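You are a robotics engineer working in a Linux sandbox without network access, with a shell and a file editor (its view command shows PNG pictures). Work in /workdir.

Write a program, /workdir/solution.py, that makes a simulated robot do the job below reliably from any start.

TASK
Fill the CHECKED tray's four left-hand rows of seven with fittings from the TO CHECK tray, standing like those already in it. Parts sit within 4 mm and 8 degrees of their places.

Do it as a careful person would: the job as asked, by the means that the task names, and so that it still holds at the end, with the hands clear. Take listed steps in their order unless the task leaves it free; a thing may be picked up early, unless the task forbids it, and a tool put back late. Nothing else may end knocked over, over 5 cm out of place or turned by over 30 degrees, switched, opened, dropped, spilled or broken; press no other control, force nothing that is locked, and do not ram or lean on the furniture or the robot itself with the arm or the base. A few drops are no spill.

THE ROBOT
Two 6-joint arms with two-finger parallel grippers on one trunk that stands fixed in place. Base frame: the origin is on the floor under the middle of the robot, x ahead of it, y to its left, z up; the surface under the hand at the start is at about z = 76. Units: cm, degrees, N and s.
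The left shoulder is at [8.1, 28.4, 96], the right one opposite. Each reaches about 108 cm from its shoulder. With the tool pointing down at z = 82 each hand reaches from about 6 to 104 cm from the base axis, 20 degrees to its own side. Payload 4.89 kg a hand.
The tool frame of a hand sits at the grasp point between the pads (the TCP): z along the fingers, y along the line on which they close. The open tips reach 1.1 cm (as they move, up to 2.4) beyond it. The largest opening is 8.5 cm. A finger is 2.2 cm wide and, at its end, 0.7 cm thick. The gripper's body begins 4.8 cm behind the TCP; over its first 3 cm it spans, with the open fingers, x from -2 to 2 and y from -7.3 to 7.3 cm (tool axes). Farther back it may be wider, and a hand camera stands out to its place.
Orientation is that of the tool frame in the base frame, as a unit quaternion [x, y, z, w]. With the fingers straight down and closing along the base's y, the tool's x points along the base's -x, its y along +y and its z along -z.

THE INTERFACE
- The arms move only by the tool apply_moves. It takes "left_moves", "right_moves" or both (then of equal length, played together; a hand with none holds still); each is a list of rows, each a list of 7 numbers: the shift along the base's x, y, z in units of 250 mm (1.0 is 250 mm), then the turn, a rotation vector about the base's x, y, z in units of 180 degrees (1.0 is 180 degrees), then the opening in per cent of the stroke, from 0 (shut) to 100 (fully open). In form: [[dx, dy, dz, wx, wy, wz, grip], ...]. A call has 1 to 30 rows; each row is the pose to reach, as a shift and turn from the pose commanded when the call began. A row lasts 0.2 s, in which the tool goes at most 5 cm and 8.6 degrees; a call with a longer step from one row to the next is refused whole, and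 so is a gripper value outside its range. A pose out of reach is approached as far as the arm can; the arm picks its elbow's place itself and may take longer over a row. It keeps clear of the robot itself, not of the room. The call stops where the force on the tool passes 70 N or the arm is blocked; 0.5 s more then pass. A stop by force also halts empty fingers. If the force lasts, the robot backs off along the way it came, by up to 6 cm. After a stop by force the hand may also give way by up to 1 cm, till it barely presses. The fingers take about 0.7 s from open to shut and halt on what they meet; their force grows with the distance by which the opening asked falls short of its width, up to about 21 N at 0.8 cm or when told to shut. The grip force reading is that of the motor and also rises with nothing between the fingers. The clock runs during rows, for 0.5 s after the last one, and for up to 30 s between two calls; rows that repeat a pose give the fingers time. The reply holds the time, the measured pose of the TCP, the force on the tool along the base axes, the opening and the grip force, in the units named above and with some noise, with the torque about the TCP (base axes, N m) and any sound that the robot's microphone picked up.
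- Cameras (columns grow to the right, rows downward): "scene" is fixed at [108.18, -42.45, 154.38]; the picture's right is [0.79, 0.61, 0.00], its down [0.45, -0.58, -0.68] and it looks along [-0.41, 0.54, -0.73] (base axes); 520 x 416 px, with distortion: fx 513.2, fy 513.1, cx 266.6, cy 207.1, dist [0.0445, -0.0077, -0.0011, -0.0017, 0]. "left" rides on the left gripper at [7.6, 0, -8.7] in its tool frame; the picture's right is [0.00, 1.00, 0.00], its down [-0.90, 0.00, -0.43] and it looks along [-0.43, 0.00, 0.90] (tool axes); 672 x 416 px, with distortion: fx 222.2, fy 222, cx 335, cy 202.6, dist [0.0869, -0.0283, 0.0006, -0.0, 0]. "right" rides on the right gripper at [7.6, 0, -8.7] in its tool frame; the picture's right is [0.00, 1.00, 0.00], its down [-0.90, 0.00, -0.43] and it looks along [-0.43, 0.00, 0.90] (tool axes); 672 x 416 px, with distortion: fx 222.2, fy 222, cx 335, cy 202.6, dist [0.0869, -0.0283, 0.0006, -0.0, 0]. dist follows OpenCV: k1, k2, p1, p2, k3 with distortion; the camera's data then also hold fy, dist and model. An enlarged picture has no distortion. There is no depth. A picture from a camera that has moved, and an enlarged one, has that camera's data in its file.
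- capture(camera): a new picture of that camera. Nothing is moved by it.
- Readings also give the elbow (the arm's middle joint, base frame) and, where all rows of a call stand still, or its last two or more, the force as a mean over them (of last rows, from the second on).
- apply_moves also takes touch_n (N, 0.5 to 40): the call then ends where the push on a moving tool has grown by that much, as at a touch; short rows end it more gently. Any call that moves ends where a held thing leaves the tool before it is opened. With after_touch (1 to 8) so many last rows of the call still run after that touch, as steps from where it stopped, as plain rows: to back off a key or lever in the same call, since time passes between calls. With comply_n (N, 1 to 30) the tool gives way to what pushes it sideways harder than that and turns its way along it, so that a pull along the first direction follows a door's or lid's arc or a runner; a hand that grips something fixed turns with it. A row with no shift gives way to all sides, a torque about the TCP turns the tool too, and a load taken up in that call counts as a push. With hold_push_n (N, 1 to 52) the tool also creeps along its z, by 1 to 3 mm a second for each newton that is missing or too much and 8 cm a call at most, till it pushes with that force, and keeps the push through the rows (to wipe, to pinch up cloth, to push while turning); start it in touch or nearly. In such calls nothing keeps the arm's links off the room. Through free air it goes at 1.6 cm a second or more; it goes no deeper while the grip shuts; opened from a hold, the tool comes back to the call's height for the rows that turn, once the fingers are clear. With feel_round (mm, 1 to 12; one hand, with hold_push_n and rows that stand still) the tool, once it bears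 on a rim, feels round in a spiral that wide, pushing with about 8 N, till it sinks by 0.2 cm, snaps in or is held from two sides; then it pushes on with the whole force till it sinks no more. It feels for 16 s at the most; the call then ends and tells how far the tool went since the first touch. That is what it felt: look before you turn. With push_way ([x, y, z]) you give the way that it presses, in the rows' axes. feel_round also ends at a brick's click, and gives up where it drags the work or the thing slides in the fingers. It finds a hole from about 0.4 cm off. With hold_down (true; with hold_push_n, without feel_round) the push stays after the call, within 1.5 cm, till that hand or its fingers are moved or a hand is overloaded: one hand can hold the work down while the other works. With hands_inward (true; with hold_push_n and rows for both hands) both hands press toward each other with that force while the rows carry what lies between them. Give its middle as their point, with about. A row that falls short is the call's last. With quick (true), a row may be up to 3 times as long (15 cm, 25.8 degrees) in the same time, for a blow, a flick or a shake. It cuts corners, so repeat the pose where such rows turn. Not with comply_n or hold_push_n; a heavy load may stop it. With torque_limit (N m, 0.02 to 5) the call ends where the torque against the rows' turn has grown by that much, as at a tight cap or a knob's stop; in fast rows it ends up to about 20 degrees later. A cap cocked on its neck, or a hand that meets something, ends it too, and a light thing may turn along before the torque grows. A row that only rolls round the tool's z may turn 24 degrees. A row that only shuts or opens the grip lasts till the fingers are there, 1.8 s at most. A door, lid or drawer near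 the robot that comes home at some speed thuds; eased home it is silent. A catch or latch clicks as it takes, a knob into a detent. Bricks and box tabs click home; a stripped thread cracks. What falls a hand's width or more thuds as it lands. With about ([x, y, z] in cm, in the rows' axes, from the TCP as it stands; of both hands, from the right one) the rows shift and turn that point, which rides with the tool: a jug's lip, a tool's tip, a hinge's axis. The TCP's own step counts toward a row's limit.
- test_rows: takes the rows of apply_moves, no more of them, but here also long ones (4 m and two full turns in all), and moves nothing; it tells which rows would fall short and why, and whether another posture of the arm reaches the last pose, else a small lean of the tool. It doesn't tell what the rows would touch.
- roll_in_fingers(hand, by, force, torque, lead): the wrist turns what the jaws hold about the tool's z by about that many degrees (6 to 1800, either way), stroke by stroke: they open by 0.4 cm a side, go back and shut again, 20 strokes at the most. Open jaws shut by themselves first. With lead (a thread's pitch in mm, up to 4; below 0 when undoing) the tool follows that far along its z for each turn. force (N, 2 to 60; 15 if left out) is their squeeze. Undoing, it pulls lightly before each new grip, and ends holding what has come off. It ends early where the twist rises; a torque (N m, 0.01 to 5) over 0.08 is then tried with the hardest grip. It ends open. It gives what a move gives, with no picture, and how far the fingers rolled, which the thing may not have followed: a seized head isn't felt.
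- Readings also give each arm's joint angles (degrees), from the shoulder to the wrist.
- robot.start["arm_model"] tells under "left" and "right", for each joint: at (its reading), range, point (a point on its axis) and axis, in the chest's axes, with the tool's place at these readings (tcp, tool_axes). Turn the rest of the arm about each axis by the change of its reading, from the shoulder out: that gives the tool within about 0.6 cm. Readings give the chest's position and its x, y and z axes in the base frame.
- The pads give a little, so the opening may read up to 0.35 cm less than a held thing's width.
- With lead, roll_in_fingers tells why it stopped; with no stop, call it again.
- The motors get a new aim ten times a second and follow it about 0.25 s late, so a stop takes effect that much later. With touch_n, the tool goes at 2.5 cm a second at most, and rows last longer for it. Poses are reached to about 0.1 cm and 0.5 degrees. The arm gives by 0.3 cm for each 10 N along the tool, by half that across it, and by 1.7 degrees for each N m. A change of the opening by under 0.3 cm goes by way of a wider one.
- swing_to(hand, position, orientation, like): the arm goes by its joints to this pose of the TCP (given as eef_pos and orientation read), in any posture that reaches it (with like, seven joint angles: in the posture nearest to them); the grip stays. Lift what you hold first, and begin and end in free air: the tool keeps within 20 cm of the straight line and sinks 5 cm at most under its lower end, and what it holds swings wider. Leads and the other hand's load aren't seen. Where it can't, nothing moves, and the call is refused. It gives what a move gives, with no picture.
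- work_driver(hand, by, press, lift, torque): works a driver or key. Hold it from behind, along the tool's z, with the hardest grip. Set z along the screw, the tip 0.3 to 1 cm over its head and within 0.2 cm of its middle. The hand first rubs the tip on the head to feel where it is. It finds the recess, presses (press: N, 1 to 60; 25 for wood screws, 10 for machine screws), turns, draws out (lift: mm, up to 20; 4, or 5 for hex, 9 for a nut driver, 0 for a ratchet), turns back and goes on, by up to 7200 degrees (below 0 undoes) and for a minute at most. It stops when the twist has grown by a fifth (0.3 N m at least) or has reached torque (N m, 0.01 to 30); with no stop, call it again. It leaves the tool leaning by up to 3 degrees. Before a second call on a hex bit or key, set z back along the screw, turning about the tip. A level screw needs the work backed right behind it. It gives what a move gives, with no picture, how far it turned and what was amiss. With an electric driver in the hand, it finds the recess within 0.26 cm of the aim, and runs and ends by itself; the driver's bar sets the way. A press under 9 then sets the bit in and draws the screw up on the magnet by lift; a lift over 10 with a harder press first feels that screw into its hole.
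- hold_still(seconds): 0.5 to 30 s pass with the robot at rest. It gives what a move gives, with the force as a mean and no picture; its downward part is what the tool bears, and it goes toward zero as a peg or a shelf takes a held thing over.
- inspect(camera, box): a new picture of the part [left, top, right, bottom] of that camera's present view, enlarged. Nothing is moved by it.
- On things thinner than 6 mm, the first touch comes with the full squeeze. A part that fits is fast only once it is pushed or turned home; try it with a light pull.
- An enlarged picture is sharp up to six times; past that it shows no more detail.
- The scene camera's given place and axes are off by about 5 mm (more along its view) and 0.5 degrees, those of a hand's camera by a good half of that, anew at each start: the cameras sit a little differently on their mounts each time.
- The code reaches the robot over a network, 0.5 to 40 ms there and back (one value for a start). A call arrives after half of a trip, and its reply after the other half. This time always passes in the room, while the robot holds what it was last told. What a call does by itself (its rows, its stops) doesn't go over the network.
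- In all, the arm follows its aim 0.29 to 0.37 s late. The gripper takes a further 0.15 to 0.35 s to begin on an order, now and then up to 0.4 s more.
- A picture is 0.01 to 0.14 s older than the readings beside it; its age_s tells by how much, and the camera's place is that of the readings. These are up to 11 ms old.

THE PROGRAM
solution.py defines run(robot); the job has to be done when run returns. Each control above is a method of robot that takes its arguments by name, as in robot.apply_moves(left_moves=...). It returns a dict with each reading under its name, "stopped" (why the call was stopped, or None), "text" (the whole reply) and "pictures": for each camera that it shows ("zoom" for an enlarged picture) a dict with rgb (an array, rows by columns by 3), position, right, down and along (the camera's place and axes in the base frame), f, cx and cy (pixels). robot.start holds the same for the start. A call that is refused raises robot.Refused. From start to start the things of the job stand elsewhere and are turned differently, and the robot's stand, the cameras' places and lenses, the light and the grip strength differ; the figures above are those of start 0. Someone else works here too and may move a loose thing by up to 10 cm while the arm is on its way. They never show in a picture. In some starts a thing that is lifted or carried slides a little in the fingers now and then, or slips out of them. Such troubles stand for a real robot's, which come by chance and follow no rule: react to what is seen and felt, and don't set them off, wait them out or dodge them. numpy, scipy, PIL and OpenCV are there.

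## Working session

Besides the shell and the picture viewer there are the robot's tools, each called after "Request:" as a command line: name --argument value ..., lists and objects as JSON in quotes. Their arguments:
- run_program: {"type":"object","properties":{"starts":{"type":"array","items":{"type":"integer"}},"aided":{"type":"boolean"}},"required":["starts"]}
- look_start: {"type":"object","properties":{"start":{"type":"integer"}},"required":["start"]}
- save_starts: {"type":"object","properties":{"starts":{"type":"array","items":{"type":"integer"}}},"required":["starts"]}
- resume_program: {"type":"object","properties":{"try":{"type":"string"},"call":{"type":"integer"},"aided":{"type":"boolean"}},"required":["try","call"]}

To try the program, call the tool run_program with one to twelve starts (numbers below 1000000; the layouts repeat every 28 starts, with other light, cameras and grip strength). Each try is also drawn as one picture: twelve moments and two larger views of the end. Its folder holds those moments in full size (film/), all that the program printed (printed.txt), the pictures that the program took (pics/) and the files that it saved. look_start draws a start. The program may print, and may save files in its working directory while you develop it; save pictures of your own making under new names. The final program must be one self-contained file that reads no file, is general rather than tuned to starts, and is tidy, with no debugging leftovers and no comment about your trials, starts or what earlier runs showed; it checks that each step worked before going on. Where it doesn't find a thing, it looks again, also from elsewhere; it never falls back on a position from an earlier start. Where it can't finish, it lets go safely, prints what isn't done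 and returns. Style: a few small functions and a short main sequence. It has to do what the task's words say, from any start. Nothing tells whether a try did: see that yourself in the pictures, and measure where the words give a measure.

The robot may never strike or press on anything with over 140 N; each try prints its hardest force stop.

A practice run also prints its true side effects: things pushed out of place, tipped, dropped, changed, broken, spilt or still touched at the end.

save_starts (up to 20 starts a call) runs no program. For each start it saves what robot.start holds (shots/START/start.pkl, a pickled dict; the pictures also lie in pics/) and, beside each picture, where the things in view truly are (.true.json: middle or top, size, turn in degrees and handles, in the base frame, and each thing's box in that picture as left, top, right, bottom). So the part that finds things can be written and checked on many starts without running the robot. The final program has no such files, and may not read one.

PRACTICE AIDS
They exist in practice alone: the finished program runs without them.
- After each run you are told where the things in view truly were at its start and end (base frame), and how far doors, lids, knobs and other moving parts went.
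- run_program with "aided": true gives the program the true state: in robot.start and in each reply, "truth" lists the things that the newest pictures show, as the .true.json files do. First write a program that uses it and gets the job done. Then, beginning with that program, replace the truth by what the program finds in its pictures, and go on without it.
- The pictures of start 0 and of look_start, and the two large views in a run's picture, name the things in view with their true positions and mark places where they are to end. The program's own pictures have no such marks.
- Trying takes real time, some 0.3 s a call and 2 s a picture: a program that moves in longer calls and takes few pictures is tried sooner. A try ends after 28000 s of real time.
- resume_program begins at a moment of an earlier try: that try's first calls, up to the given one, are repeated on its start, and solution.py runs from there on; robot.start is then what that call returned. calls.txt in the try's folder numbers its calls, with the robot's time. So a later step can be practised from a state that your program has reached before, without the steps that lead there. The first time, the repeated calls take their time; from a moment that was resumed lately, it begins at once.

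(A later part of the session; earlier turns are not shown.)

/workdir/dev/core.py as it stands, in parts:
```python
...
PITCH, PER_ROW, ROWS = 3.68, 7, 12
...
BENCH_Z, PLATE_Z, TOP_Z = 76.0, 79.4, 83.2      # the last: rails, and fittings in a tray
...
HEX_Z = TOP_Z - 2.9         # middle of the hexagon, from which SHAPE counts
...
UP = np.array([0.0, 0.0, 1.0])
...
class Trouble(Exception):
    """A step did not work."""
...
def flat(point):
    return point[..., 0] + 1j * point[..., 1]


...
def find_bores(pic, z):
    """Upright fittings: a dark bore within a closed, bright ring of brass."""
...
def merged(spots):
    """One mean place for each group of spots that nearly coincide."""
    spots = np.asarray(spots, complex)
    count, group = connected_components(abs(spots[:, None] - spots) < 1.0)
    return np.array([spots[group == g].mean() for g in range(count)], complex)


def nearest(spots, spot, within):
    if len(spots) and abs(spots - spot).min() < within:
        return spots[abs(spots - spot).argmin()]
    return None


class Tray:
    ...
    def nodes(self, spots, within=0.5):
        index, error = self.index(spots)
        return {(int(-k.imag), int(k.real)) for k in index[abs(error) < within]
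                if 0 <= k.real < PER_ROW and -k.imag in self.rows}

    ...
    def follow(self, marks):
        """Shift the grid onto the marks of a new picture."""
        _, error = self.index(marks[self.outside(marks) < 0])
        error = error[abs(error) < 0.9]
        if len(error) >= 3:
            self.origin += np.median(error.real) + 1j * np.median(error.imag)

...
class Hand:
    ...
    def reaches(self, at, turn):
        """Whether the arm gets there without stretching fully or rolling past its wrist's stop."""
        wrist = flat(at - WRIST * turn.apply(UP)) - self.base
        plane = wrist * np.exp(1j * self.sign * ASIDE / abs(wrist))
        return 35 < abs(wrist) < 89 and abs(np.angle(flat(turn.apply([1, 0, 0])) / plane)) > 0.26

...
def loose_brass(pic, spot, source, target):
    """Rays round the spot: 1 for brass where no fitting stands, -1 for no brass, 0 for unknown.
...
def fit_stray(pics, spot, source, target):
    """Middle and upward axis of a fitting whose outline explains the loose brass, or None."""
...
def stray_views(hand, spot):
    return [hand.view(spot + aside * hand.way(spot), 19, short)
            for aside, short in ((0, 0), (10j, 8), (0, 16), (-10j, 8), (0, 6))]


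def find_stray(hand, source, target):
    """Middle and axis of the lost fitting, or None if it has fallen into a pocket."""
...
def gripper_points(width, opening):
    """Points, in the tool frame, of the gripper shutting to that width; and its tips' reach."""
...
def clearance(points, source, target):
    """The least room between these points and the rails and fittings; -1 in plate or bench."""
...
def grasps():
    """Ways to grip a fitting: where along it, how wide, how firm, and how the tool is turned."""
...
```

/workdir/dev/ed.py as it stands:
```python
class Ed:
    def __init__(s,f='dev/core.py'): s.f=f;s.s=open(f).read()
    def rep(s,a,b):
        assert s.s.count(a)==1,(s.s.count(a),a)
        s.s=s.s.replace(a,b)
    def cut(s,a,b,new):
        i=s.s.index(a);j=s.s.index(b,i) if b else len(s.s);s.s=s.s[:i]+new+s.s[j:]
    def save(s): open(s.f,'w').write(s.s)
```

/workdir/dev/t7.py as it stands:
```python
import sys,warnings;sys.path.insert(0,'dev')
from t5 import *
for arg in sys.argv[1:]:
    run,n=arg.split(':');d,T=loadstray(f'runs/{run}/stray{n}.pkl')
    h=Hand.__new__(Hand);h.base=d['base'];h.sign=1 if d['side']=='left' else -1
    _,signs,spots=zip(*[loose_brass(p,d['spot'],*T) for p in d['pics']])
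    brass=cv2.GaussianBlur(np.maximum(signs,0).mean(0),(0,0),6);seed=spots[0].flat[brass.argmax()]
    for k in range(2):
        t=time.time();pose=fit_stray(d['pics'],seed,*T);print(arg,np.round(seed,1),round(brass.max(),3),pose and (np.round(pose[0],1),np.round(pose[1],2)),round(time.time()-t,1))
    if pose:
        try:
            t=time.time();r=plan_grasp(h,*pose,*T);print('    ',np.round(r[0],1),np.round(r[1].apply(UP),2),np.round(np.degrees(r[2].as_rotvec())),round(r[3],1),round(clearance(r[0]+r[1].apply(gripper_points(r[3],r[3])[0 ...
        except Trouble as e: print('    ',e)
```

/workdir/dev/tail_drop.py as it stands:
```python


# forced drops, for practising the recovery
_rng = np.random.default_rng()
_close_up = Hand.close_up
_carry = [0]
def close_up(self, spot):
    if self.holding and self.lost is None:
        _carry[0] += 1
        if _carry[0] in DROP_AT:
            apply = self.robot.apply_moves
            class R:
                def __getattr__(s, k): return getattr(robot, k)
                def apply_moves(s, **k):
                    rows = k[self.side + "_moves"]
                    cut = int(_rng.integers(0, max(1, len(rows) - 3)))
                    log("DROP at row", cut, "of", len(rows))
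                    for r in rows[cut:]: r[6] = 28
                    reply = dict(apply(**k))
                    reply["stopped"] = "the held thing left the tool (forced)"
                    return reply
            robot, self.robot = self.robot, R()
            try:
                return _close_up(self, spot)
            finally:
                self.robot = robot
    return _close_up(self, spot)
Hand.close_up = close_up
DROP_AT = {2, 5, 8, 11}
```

View /workdir/view/a.png

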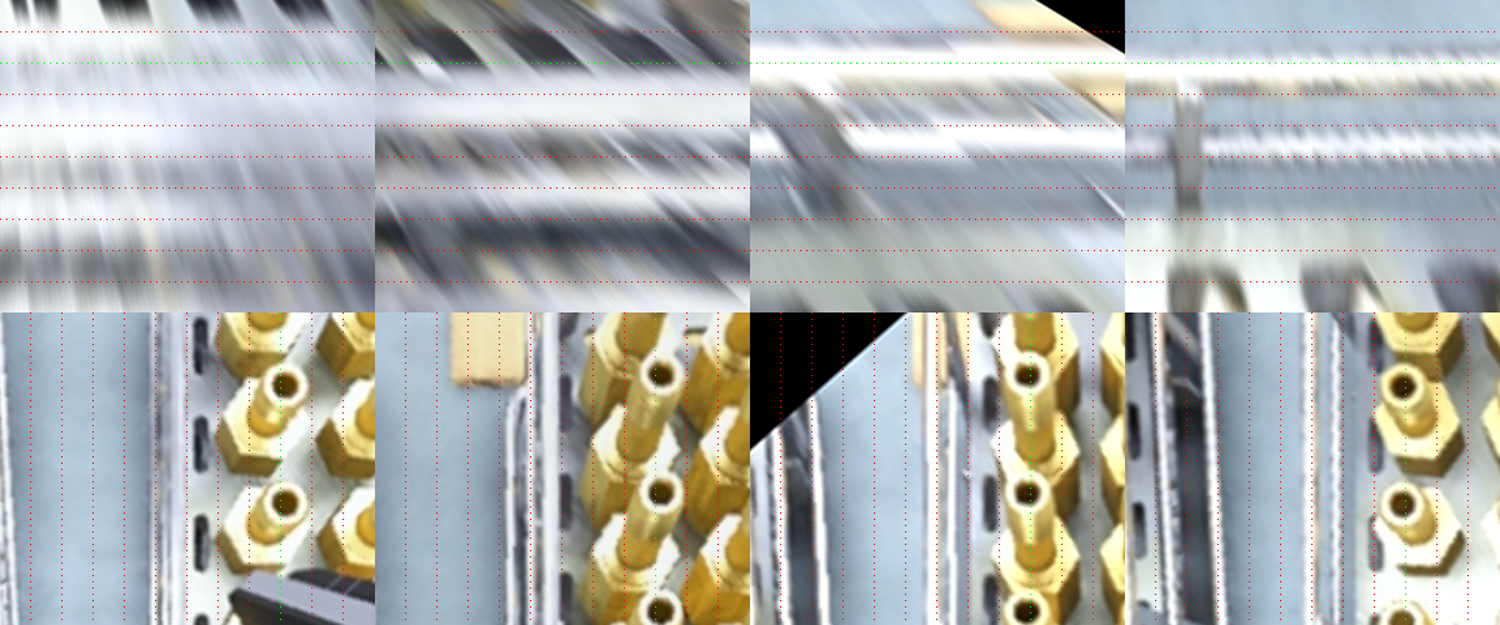

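```bash
cd /workdir && python3 - <<'E'
import sys;sys.path.insert(0,'dev')
from ed import Ed
e=Ed()
e.rep("BENCH_Z, PLATE_Z, TOP_Z = 76.0, 79.4, 83.2      # the last: rails, and fittings in a tray","BENCH_Z, PLATE_Z, RAIL_Z, TOP_Z = 76.0, 79.4, 82.7, 83.2    # the last: of a fitting in a tray")
e.rep("- 3 * PITCH - 3.9, abs(local.imag) - 5.5 * PITCH - 3.1)","- 3 * PITCH - 4.0, abs(local.imag) - 5.5 * PITCH - 3.25)")
e.cut("    return min(np.maximum(np.minimum(gap","def grasps",'''    things = (gap - 0.8, z - TOP_Z), (gap - 1.45, z - HEX_Z - 1), (abs(outside) - 0.3, z - RAIL_Z)
    return np.max(things, axis=1).min()


''')
e.cut("    best, plan = 0, None","    if plan is None",'''    best, plan = 0, None
    for (along, width, firm, grasp), spare, aside, depth in itertools.product(
            grasps(), (1.0, 0.6, 0.35), (0, -0.7, 0.7), (0.8, 0.4, 0.1)):
        firm *= (1 - 0.5 * abs(aside)) * min(1, 0.4 + depth) * np.random.uniform(0.85, 1)
        if firm * (spare + 0.15) < best:
            continue
        points, tip = gripper_points(width, width + 2 * spare)
        turns = spins * grasp
        for turn in turns[turns.apply(UP)[:, 2] < -0.6]:
            at = middle + along * axis + turn.apply([aside, 0, depth - tip])
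            if hand.reaches(at, turn):
                room = min(spare, clearance(at + turn.apply(points), source, target))
                score = firm * (room + 0.15) * (1 - turn.apply([0, 1, 0])[2] ** 2)
                if score > best:
                    best, plan = score, (at, turn, grasp, width + 2 * spare)
''')
e.cut("def find_stray","def gripper_points",'''def find_stray(hand, source, target):
    """Middle and axis of the lost fitting, or None if it has fallen into a pocket."""
    start, end = hand.lost
    queue = [*np.linspace(start, end, int(abs(end - start) / 12 + 1.7)),
             *((start + end) / 2 + 18 * 1j ** np.arange(4))]
    visited = []
    while queue and len(visited) < 14:
        visited.append(spot := queue.pop(0))
        pics = stray_views(hand, spot)
        bores = merged(np.concatenate([find_bores(pic, hand.top) for pic in pics]))
        source.follow(bores)
        target.follow(bores)
        if source.nodes(bores, 0.3) & source.empty or target.nodes(bores, 0.3) - target.full:
            return None
        _, signs, spots = zip(*[loose_brass(pic, spot, source, target) for pic in pics])
        brass = cv2.GaussianBlur(np.maximum(signs, 0).mean(0), (0, 0), 6)
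        seed = spots[0].flat[brass.argmax()]
        if brass.max() < 0.04:
            continue
        if nearest(np.array(visited), seed, 3) is None:
            queue.insert(0, seed)
        elif abs(seed - spot) < 3 and (stray := fit_stray(pics, seed, source, target)):
            hand.lost = flat(stray[0]), flat(stray[0])
            return stray
    raise Trouble("a dropped fitting was not found")


''')
e.save()
E
python3 dev/t7.py 014_start2:8 014_start2:10 014_start7:2 014_start20:2 | awk 'NR%3!=1'; cat dev/core.py dev/tail_log.py dev/tail_drop.py > solution.py
```

```text
014_start2:8 (70.3-4.7j) 0.281 (array([70.4, -4.7, 82.2]), array([ 0.39, -0.33,  0.86])) 2.8
     [71.3 -5.4 86.1] [-0.03 -0.02 -1.  ] [ 0. 30.  0.] 2.8 0.53 5.9
014_start2:10 (45-4.7j) 0.382 (array([45.7, -5.9, 77.2]), array([-0.5 ,  0.87, -0.03])) 7.8
     [45.1 -4.8 78.2] [ 0.39 -0.68 -0.62] [  0. -40.   0.] 4.8 4.49 0.1
014_start7:2 (76.4+3.7j) 0.347 (array([77.6,  3.7, 77.4]), array([-0.75,  0.66,  0.03])) 7.1
     [77.3  3.9 78.5] [ 0.04  0.09 -1.  ] [35. 85. 35.] 5.4 0.39 9.6
014_start20:2 (71.8+14.4j) 0.281 (array([70.9, 13.8, 82.4]), array([0.93, 0.29, 0.23])) 4.1
     [73.7 14.5 85.1] [-0.59 -0.12 -0.8 ] [ 0. 40.  0.] 2.8 0.03 19.9
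```

Request:
run_program --starts '[2,7,20,13]'

```text
start 2: the program crashed; ended at 286 s after 145 calls; force stops 0; side effects: source fitting is still touched; picture: runs/015_start2/film.png
truly, at the start (base frame, cm): brass fitting middle [83.0, -2.8, 80.7], turned 86.0 degrees; brass fitting middle [83.1, -6.5, 80.7], turned 35.0 degrees; brass fitting middle [83.1, -10.1, 80.7], turned 79.0 degrees; brass fitting middle [79.3, -10.2, 80.7], turned -77.0 degrees; brass fitting middle [61.0, -2.8, 80.7], turned -26.0 degrees; brass fitting middle [64.6, -2.7, 80.7], turned -150.0 degrees; brass fitting middle [68.3, -2.8, 80.7], turned 160.0 degrees; brass fitting middle [72.0, -2.7, 80.7], turned -28.0 degrees; brass fitting middle [75.7, -2.8, 80.7], turned -31.0 degrees; brass fitting middle [79.4, -2.8, 80.7], turned 144.0 degrees; brass fitting middle [60.9, -6.4, 80.7], turned -139.0 degrees; brass fitting middle [64.7, -6.4, 80.7], turned 159.0 degrees; brass fitting middle [68.3, -6.4, 80.7], turned -142.0 degrees; brass fitting middle [71.9, -6.4, 80.7], turned -85.0 degrees; brass fitting middle [75.6, -6.5, 80.7], turned 143.0 degrees; brass fitting middle [79.3, -6.5, 80.7], turned 144.0 degrees
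truly, at the end (base frame, cm): brass fitting middle [83.0, -2.8, 80.7], turned 86.0 degrees; brass fitting middle [83.1, -6.5, 80.7], turned 35.0 degrees; brass fitting middle [83.1, -10.1, 80.7], turned 79.0 degrees; brass fitting middle [79.3, -10.2, 80.7], turned -77.0 degrees; brass fitting middle [61.0, -2.8, 80.7], turned -26.0 degrees; brass fitting middle [64.6, -2.8, 80.7], turned -150.0 degrees; brass fitting middle [68.4, -2.8, 80.7], turned 161.0 degrees; brass fitting middle [72.0, -2.7, 80.7], turned -28.0 degrees; brass fitting middle [75.7, -2.8, 80.7], turned -31.0 degrees; brass fitting middle [79.4, -2.8, 80.7], turned 144.0 degrees; brass fitting middle [60.9, -6.4, 80.7], turned -139.0 degrees; brass fitting middle [64.7, -6.4, 80.7], turned 159.0 degrees; brass fitting middle [68.3, -6.4, 80.7], turned -142.0 degrees; brass fitting middle [71.9, -6.4, 80.7], turned -85.0 degrees; brass fitting middle [75.6, -6.5, 80.7], turned 143.0 degrees; brass fitting middle [79.3, -6.5, 80.7], turned 144.0 degrees
a fitting slipped out of the fingers
recovering: a move was refused: it found no way there; nothing moved
a move was refused: it found no way there; nothing moved
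Traceback (most recent call last):
  File "solution.py", line 786, in run
    hand.retreat()
    ~~~~~~~~~~~~^^
  File "solution.py", line 350, in retreat
    self.swing(flat(self.at), self.turned(flat(self.at)))
    ~~~~~~~~~~^^^^^^^^^^^^^^^^^^^^^^^^^^^^^^^^^^^^^^^^^^^
  File "solution.py", line 803, in new
    r = old(*a, **k)
  File "solution.py", line 345, in swing
    self.call(self.robot.swing_to, hand=self.side, position=xyz(spot, HIGH + 3).tolist(),
    ~~~~~~~~~^^^^^^^^^^^^^^^^^^^^^^^^^^^^^^^^^^^^^^^^^^^^^^^^^^^^^^^^^^^^^^^^^^^^^^^^^^^^
  File "solution.py", line 276, in call
    raise Trouble(f"a move was refused: {refusal}") from None
<run_path>.Trouble: a move was refused: it found no way there; nothing moved

start 7: the program crashed; ended at 259 s after 143 calls; force stops 0; side effects: source fitting is still touched; picture: runs/015_start7/film.png
truly, at the start (base frame, cm): brass fitting middle [93.0, -2.8, 80.7], turned 86.0 degrees; brass fitting middle [93.1, -6.5, 80.7], turned 35.0 degrees; brass fitting middle [93.1, -10.1, 80.7], turned 79.0 degrees; brass fitting middle [89.3, -10.2, 80.7], turned -77.0 degrees; brass fitting middle [71.0, -2.8, 80.7], turned -26.0 degrees; brass fitting middle [74.6, -2.7, 80.7], turned -150.0 degrees; brass fitting middle [78.3, -2.8, 80.7], turned 160.0 degrees; brass fitting middle [82.0, -2.7, 80.7], turned -28.0 degrees; brass fitting middle [85.7, -2.8, 80.7], turned -31.0 degrees; brass fitting middle [89.4, -2.8, 80.7], turned 144.0 degrees; brass fitting middle [70.9, -6.4, 80.7], turned -139.0 degrees; brass fitting middle [74.7, -6.4, 80.7], turned 159.0 degrees; brass fitting middle [78.3, -6.4, 80.7], turned -142.0 degrees; brass fitting middle [81.9, -6.5, 80.7], turned -85.0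 degrees; brass fitting middle [85.6, -6.5, 80.7], turned 143.0 degrees; brass fitting middle [89.3, -6.5, 80.7], turned 144.0 degrees
truly, at the end (base frame, cm): brass fitting middle [93.0, -2.8, 80.7], turned 86.0 degrees; brass fitting middle [93.1, -6.5, 80.7], turned 35.0 degrees; brass fitting middle [93.1, -10.1, 80.7], turned 79.0 degrees; brass fitting middle [89.3, -10.2, 80.7], turned -77.0 degrees; brass fitting middle [71.0, -2.8, 80.7], turned -26.0 degrees; brass fitting middle [74.6, -2.7, 80.7], turned -150.0 degrees; brass fitting middle [78.3, -2.8, 80.7], turned 160.0 degrees; brass fitting middle [82.0, -2.7, 80.7], turned -28.0 degrees; brass fitting middle [85.7, -2.8, 80.7], turned -31.0 degrees; brass fitting middle [89.4, -2.8, 80.7], turned 144.0 degrees; brass fitting middle [70.9, -6.4, 80.7], turned -139.0 degrees; brass fitting middle [74.7, -6.4, 80.7], turned 159.0 degrees; brass fitting middle [78.3, -6.4, 80.7], turned -142.0 degrees; brass fitting middle [81.9, -6.5, 80.7], turned -85.0 degrees; brass fitting middle [85.6, -6.5, 80.7], turned 143.0 degrees; brass fitting middle [89.3, -6.5, 80.7], turned 144.0 degrees
a fitting slipped out of the fingers
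recovering: a move was refused: it found no way there; nothing moved
a move was refused: it found no way there; nothing moved
Traceback (most recent call last):
  File "solution.py", line 786, in run
    hand.retreat()
    ~~~~~~~~~~~~^^
  File "solution.py", line 350, in retreat
    self.swing(flat(self.at), self.turned(flat(self.at)))
    ~~~~~~~~~~^^^^^^^^^^^^^^^^^^^^^^^^^^^^^^^^^^^^^^^^^^^
  File "solution.py", line 803, in new
    r = old(*a, **k)
  File "solution.py", line 345, in swing
    self.call(self.robot.swing_to, hand=self.side, position=xyz(spot, HIGH + 3).tolist(),
    ~~~~~~~~~^^^^^^^^^^^^^^^^^^^^^^^^^^^^^^^^^^^^^^^^^^^^^^^^^^^^^^^^^^^^^^^^^^^^^^^^^^^^
  File "solution.py", line 276, in call
    raise Trouble(f"a move was refused: {refusal}") from None
<run_path>.Trouble: a move was refused: it found no way there; nothing moved

start 20: the program crashed; ended at 198 s after 104 calls; force stops 0; side effects: source fitting is still touched; picture: runs/015_start20/film.png
truly, at the start (base frame, cm): brass fitting middle [83.0, 12.2, 80.7], turned 86.0 degrees; brass fitting middle [83.1, 8.5, 80.7], turned 35.0 degrees; brass fitting middle [83.1, 4.9, 80.7], turned 79.0 degrees; brass fitting middle [79.3, 4.8, 80.7], turned -77.0 degrees; brass fitting middle [61.0, 12.2, 80.7], turned -26.0 degrees; brass fitting middle [64.6, 12.3, 80.7], turned -150.0 degrees; brass fitting middle [68.3, 12.2, 80.7], turned 160.0 degrees; brass fitting middle [72.0, 12.3, 80.7], turned -28.0 degrees; brass fitting middle [75.7, 12.2, 80.7], turned -31.0 degrees; brass fitting middle [79.4, 12.2, 80.7], turned 144.0 degrees; brass fitting middle [60.9, 8.6, 80.7], turned -139.0 degrees; brass fitting middle [64.7, 8.6, 80.7], turned 159.0 degrees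; brass fitting middle [68.3, 8.6, 80.7], turned -142.0 degrees; brass fitting middle [72.0, 8.6, 80.7], turned -85.0 degrees; brass fitting middle [75.6, 8.5, 80.7], turned 143.0 degrees; brass fitting middle [79.3, 8.5, 80.7], turned 144.0 degrees
truly, at the end (base frame, cm): brass fitting middle [83.0, 12.2, 80.7], turned 86.0 degrees; brass fitting middle [83.1, 8.5, 80.7], turned 35.0 degrees; brass fitting middle [83.1, 4.9, 80.7], turned 79.0 degrees; brass fitting middle [79.3, 4.8, 80.7], turned -77.0 degrees; brass fitting middle [61.0, 12.2, 80.7], turned -26.0 degrees; brass fitting middle [64.6, 12.3, 80.7], turned -150.0 degrees; brass fitting middle [68.3, 12.2, 80.7], turned 160.0 degrees; brass fitting middle [72.0, 12.3, 80.7], turned -28.0 degrees; brass fitting middle [75.7, 12.2, 80.7], turned -31.0 degrees; brass fitting middle [79.4, 12.2, 80.7], turned 144.0 degrees; brass fitting middle [60.9, 8.6, 80.7], turned -139.0 degrees; brass fitting middle [64.7, 8.6, 80.7], turned 159.0 degrees; brass fitting middle [68.3, 8.6, 80.7], turned -142.0 degrees; brass fitting middle [72.0, 8.6, 80.7], turned -85.0 degrees; brass fitting middle [75.6, 8.5, 80.7], turned 143.0 degrees; brass fitting middle [79.3, 8.5, 80.7], turned 144.0 degrees
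a fitting slipped out of the fingers
recovering: a move was refused: it found no way there; nothing moved
a move was refused: it found no way there; nothing moved
Traceback (most recent call last):
  File "solution.py", line 786, in run
    hand.retreat()
    ~~~~~~~~~~~~^^
  File "solution.py", line 350, in retreat
    self.swing(flat(self.at), self.turned(flat(self.at)))
    ~~~~~~~~~~^^^^^^^^^^^^^^^^^^^^^^^^^^^^^^^^^^^^^^^^^^^
  File "solution.py", line 803, in new
    r = old(*a, **k)
  File "solution.py", line 345, in swing
    self.call(self.robot.swing_to, hand=self.side, position=xyz(spot, HIGH + 3).tolist(),
    ~~~~~~~~~^^^^^^^^^^^^^^^^^^^^^^^^^^^^^^^^^^^^^^^^^^^^^^^^^^^^^^^^^^^^^^^^^^^^^^^^^^^^
  File "solution.py", line 276, in call
    raise Trouble(f"a move was refused: {refusal}") from None
<run_path>.Trouble: a move was refused: it found no way there; nothing moved

start 13: the program ran to its end; ended at 3090 s after 2297 calls; force stops 0; side effects: none; picture: runs/015_start13/film.png
truly, at the start (base frame, cm): brass fitting middle [93.0, 2.2, 80.7], turned 86.0 degrees; brass fitting middle [93.1, -1.5, 80.7], turned 35.0 degrees; brass fitting middle [93.1, -5.1, 80.7], turned 79.0 degrees; brass fitting middle [89.3, -5.2, 80.7], turned -77.0 degrees; brass fitting middle [71.0, 2.2, 80.7], turned -26.0 degrees; brass fitting middle [74.6, 2.3, 80.7], turned -150.0 degrees; brass fitting middle [78.3, 2.2, 80.7], turned 160.0 degrees; brass fitting middle [82.0, 2.3, 80.7], turned -28.0 degrees; brass fitting middle [85.7, 2.2, 80.7], turned -31.0 degrees; brass fitting middle [89.4, 2.2, 80.7], turned 144.0 degrees; brass fitting middle [70.9, -1.4, 80.7], turned -139.0 degrees; brass fitting middle [74.7, -1.4, 80.7],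 turned 159.0 degrees; brass fitting middle [78.3, -1.4, 80.7], turned -142.0 degrees; brass fitting middle [82.0, -1.5, 80.7], turned -85.0 degrees; brass fitting middle [85.6, -1.5, 80.7], turned 143.0 degrees; brass fitting middle [89.3, -1.5, 80.7], turned 144.0 degrees
truly, at the end (base frame, cm): brass fitting middle [93.0, 2.2, 80.7], turned 86.0 degrees; brass fitting middle [93.0, -1.5, 80.7], turned 35.0 degrees; brass fitting middle [93.1, -5.1, 80.7], turned 79.0 degrees; brass fitting middle [89.3, -5.2, 80.7], turned -77.0 degrees; brass fitting middle [70.9, 2.2, 80.7], turned -26.0 degrees; brass fitting middle [74.6, 2.2, 80.7], turned -150.0 degrees; brass fitting middle [78.3, 2.2, 80.7], turned 160.0 degrees; brass fitting middle [82.0, 2.2, 80.7], turned -28.0 degrees; brass fitting middle [85.6, 2.1, 80.7], turned -30.0 degrees; brass fitting middle [89.5, 2.1, 80.7], turned 146.0 degrees; brass fitting middle [70.9, -1.5, 80.7], turned -139.0 degrees; brass fitting middle [74.7, -1.4, 80.7], turned 159.0 degrees; brass fitting middle [78.3, -1.4, 80.7], turned -142.0 degrees; brass fitting middle [81.9, -1.5, 80.7], turned -85.0 degrees; brass fitting middle [85.6, -1.5, 80.7], turned 143.0 degrees; brass fitting middle [89.3, -1.5, 80.7], turned 144.0 degrees
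a fitting slipped out of the fingers
recovering: a dropped fitting was not found
recovering: a dropped fitting was not found
recovering: a dropped fitting was not found
recovering: a dropped fitting was not found
recovering: a dropped fitting was not found
recovering: a dropped fitting was not found
not recovered
a fitting slipped out of the fingers
recovering: a dropped fitting was not found
recovering: a dropped fitting was not found
recovering: a dropped fitting was not found
recovering: a dropped fitting was not found
recovering: a dropped fitting was not found
recovering: a dropped fitting was not found
not recovered
a fitting slipped out of the fingers
recovering: a dropped fitting was not found
recovering: a dropped fitting was not found
recovering: a dropped fitting was not found
recovering: a dropped fitting was not found
recovering: a dropped fitting was not found
recovering: a dropped fitting was not found
not recovered
a fitting slipped out of the fingers
recovering: a dropped fitting was not found
recovering: a dropped fitting was not found
recovering: a dropped fitting was not found
recovering: a dropped fitting was not found
recovering: a dropped fitting was not found
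recovering: a dropped fitting was not found
not recovered
```

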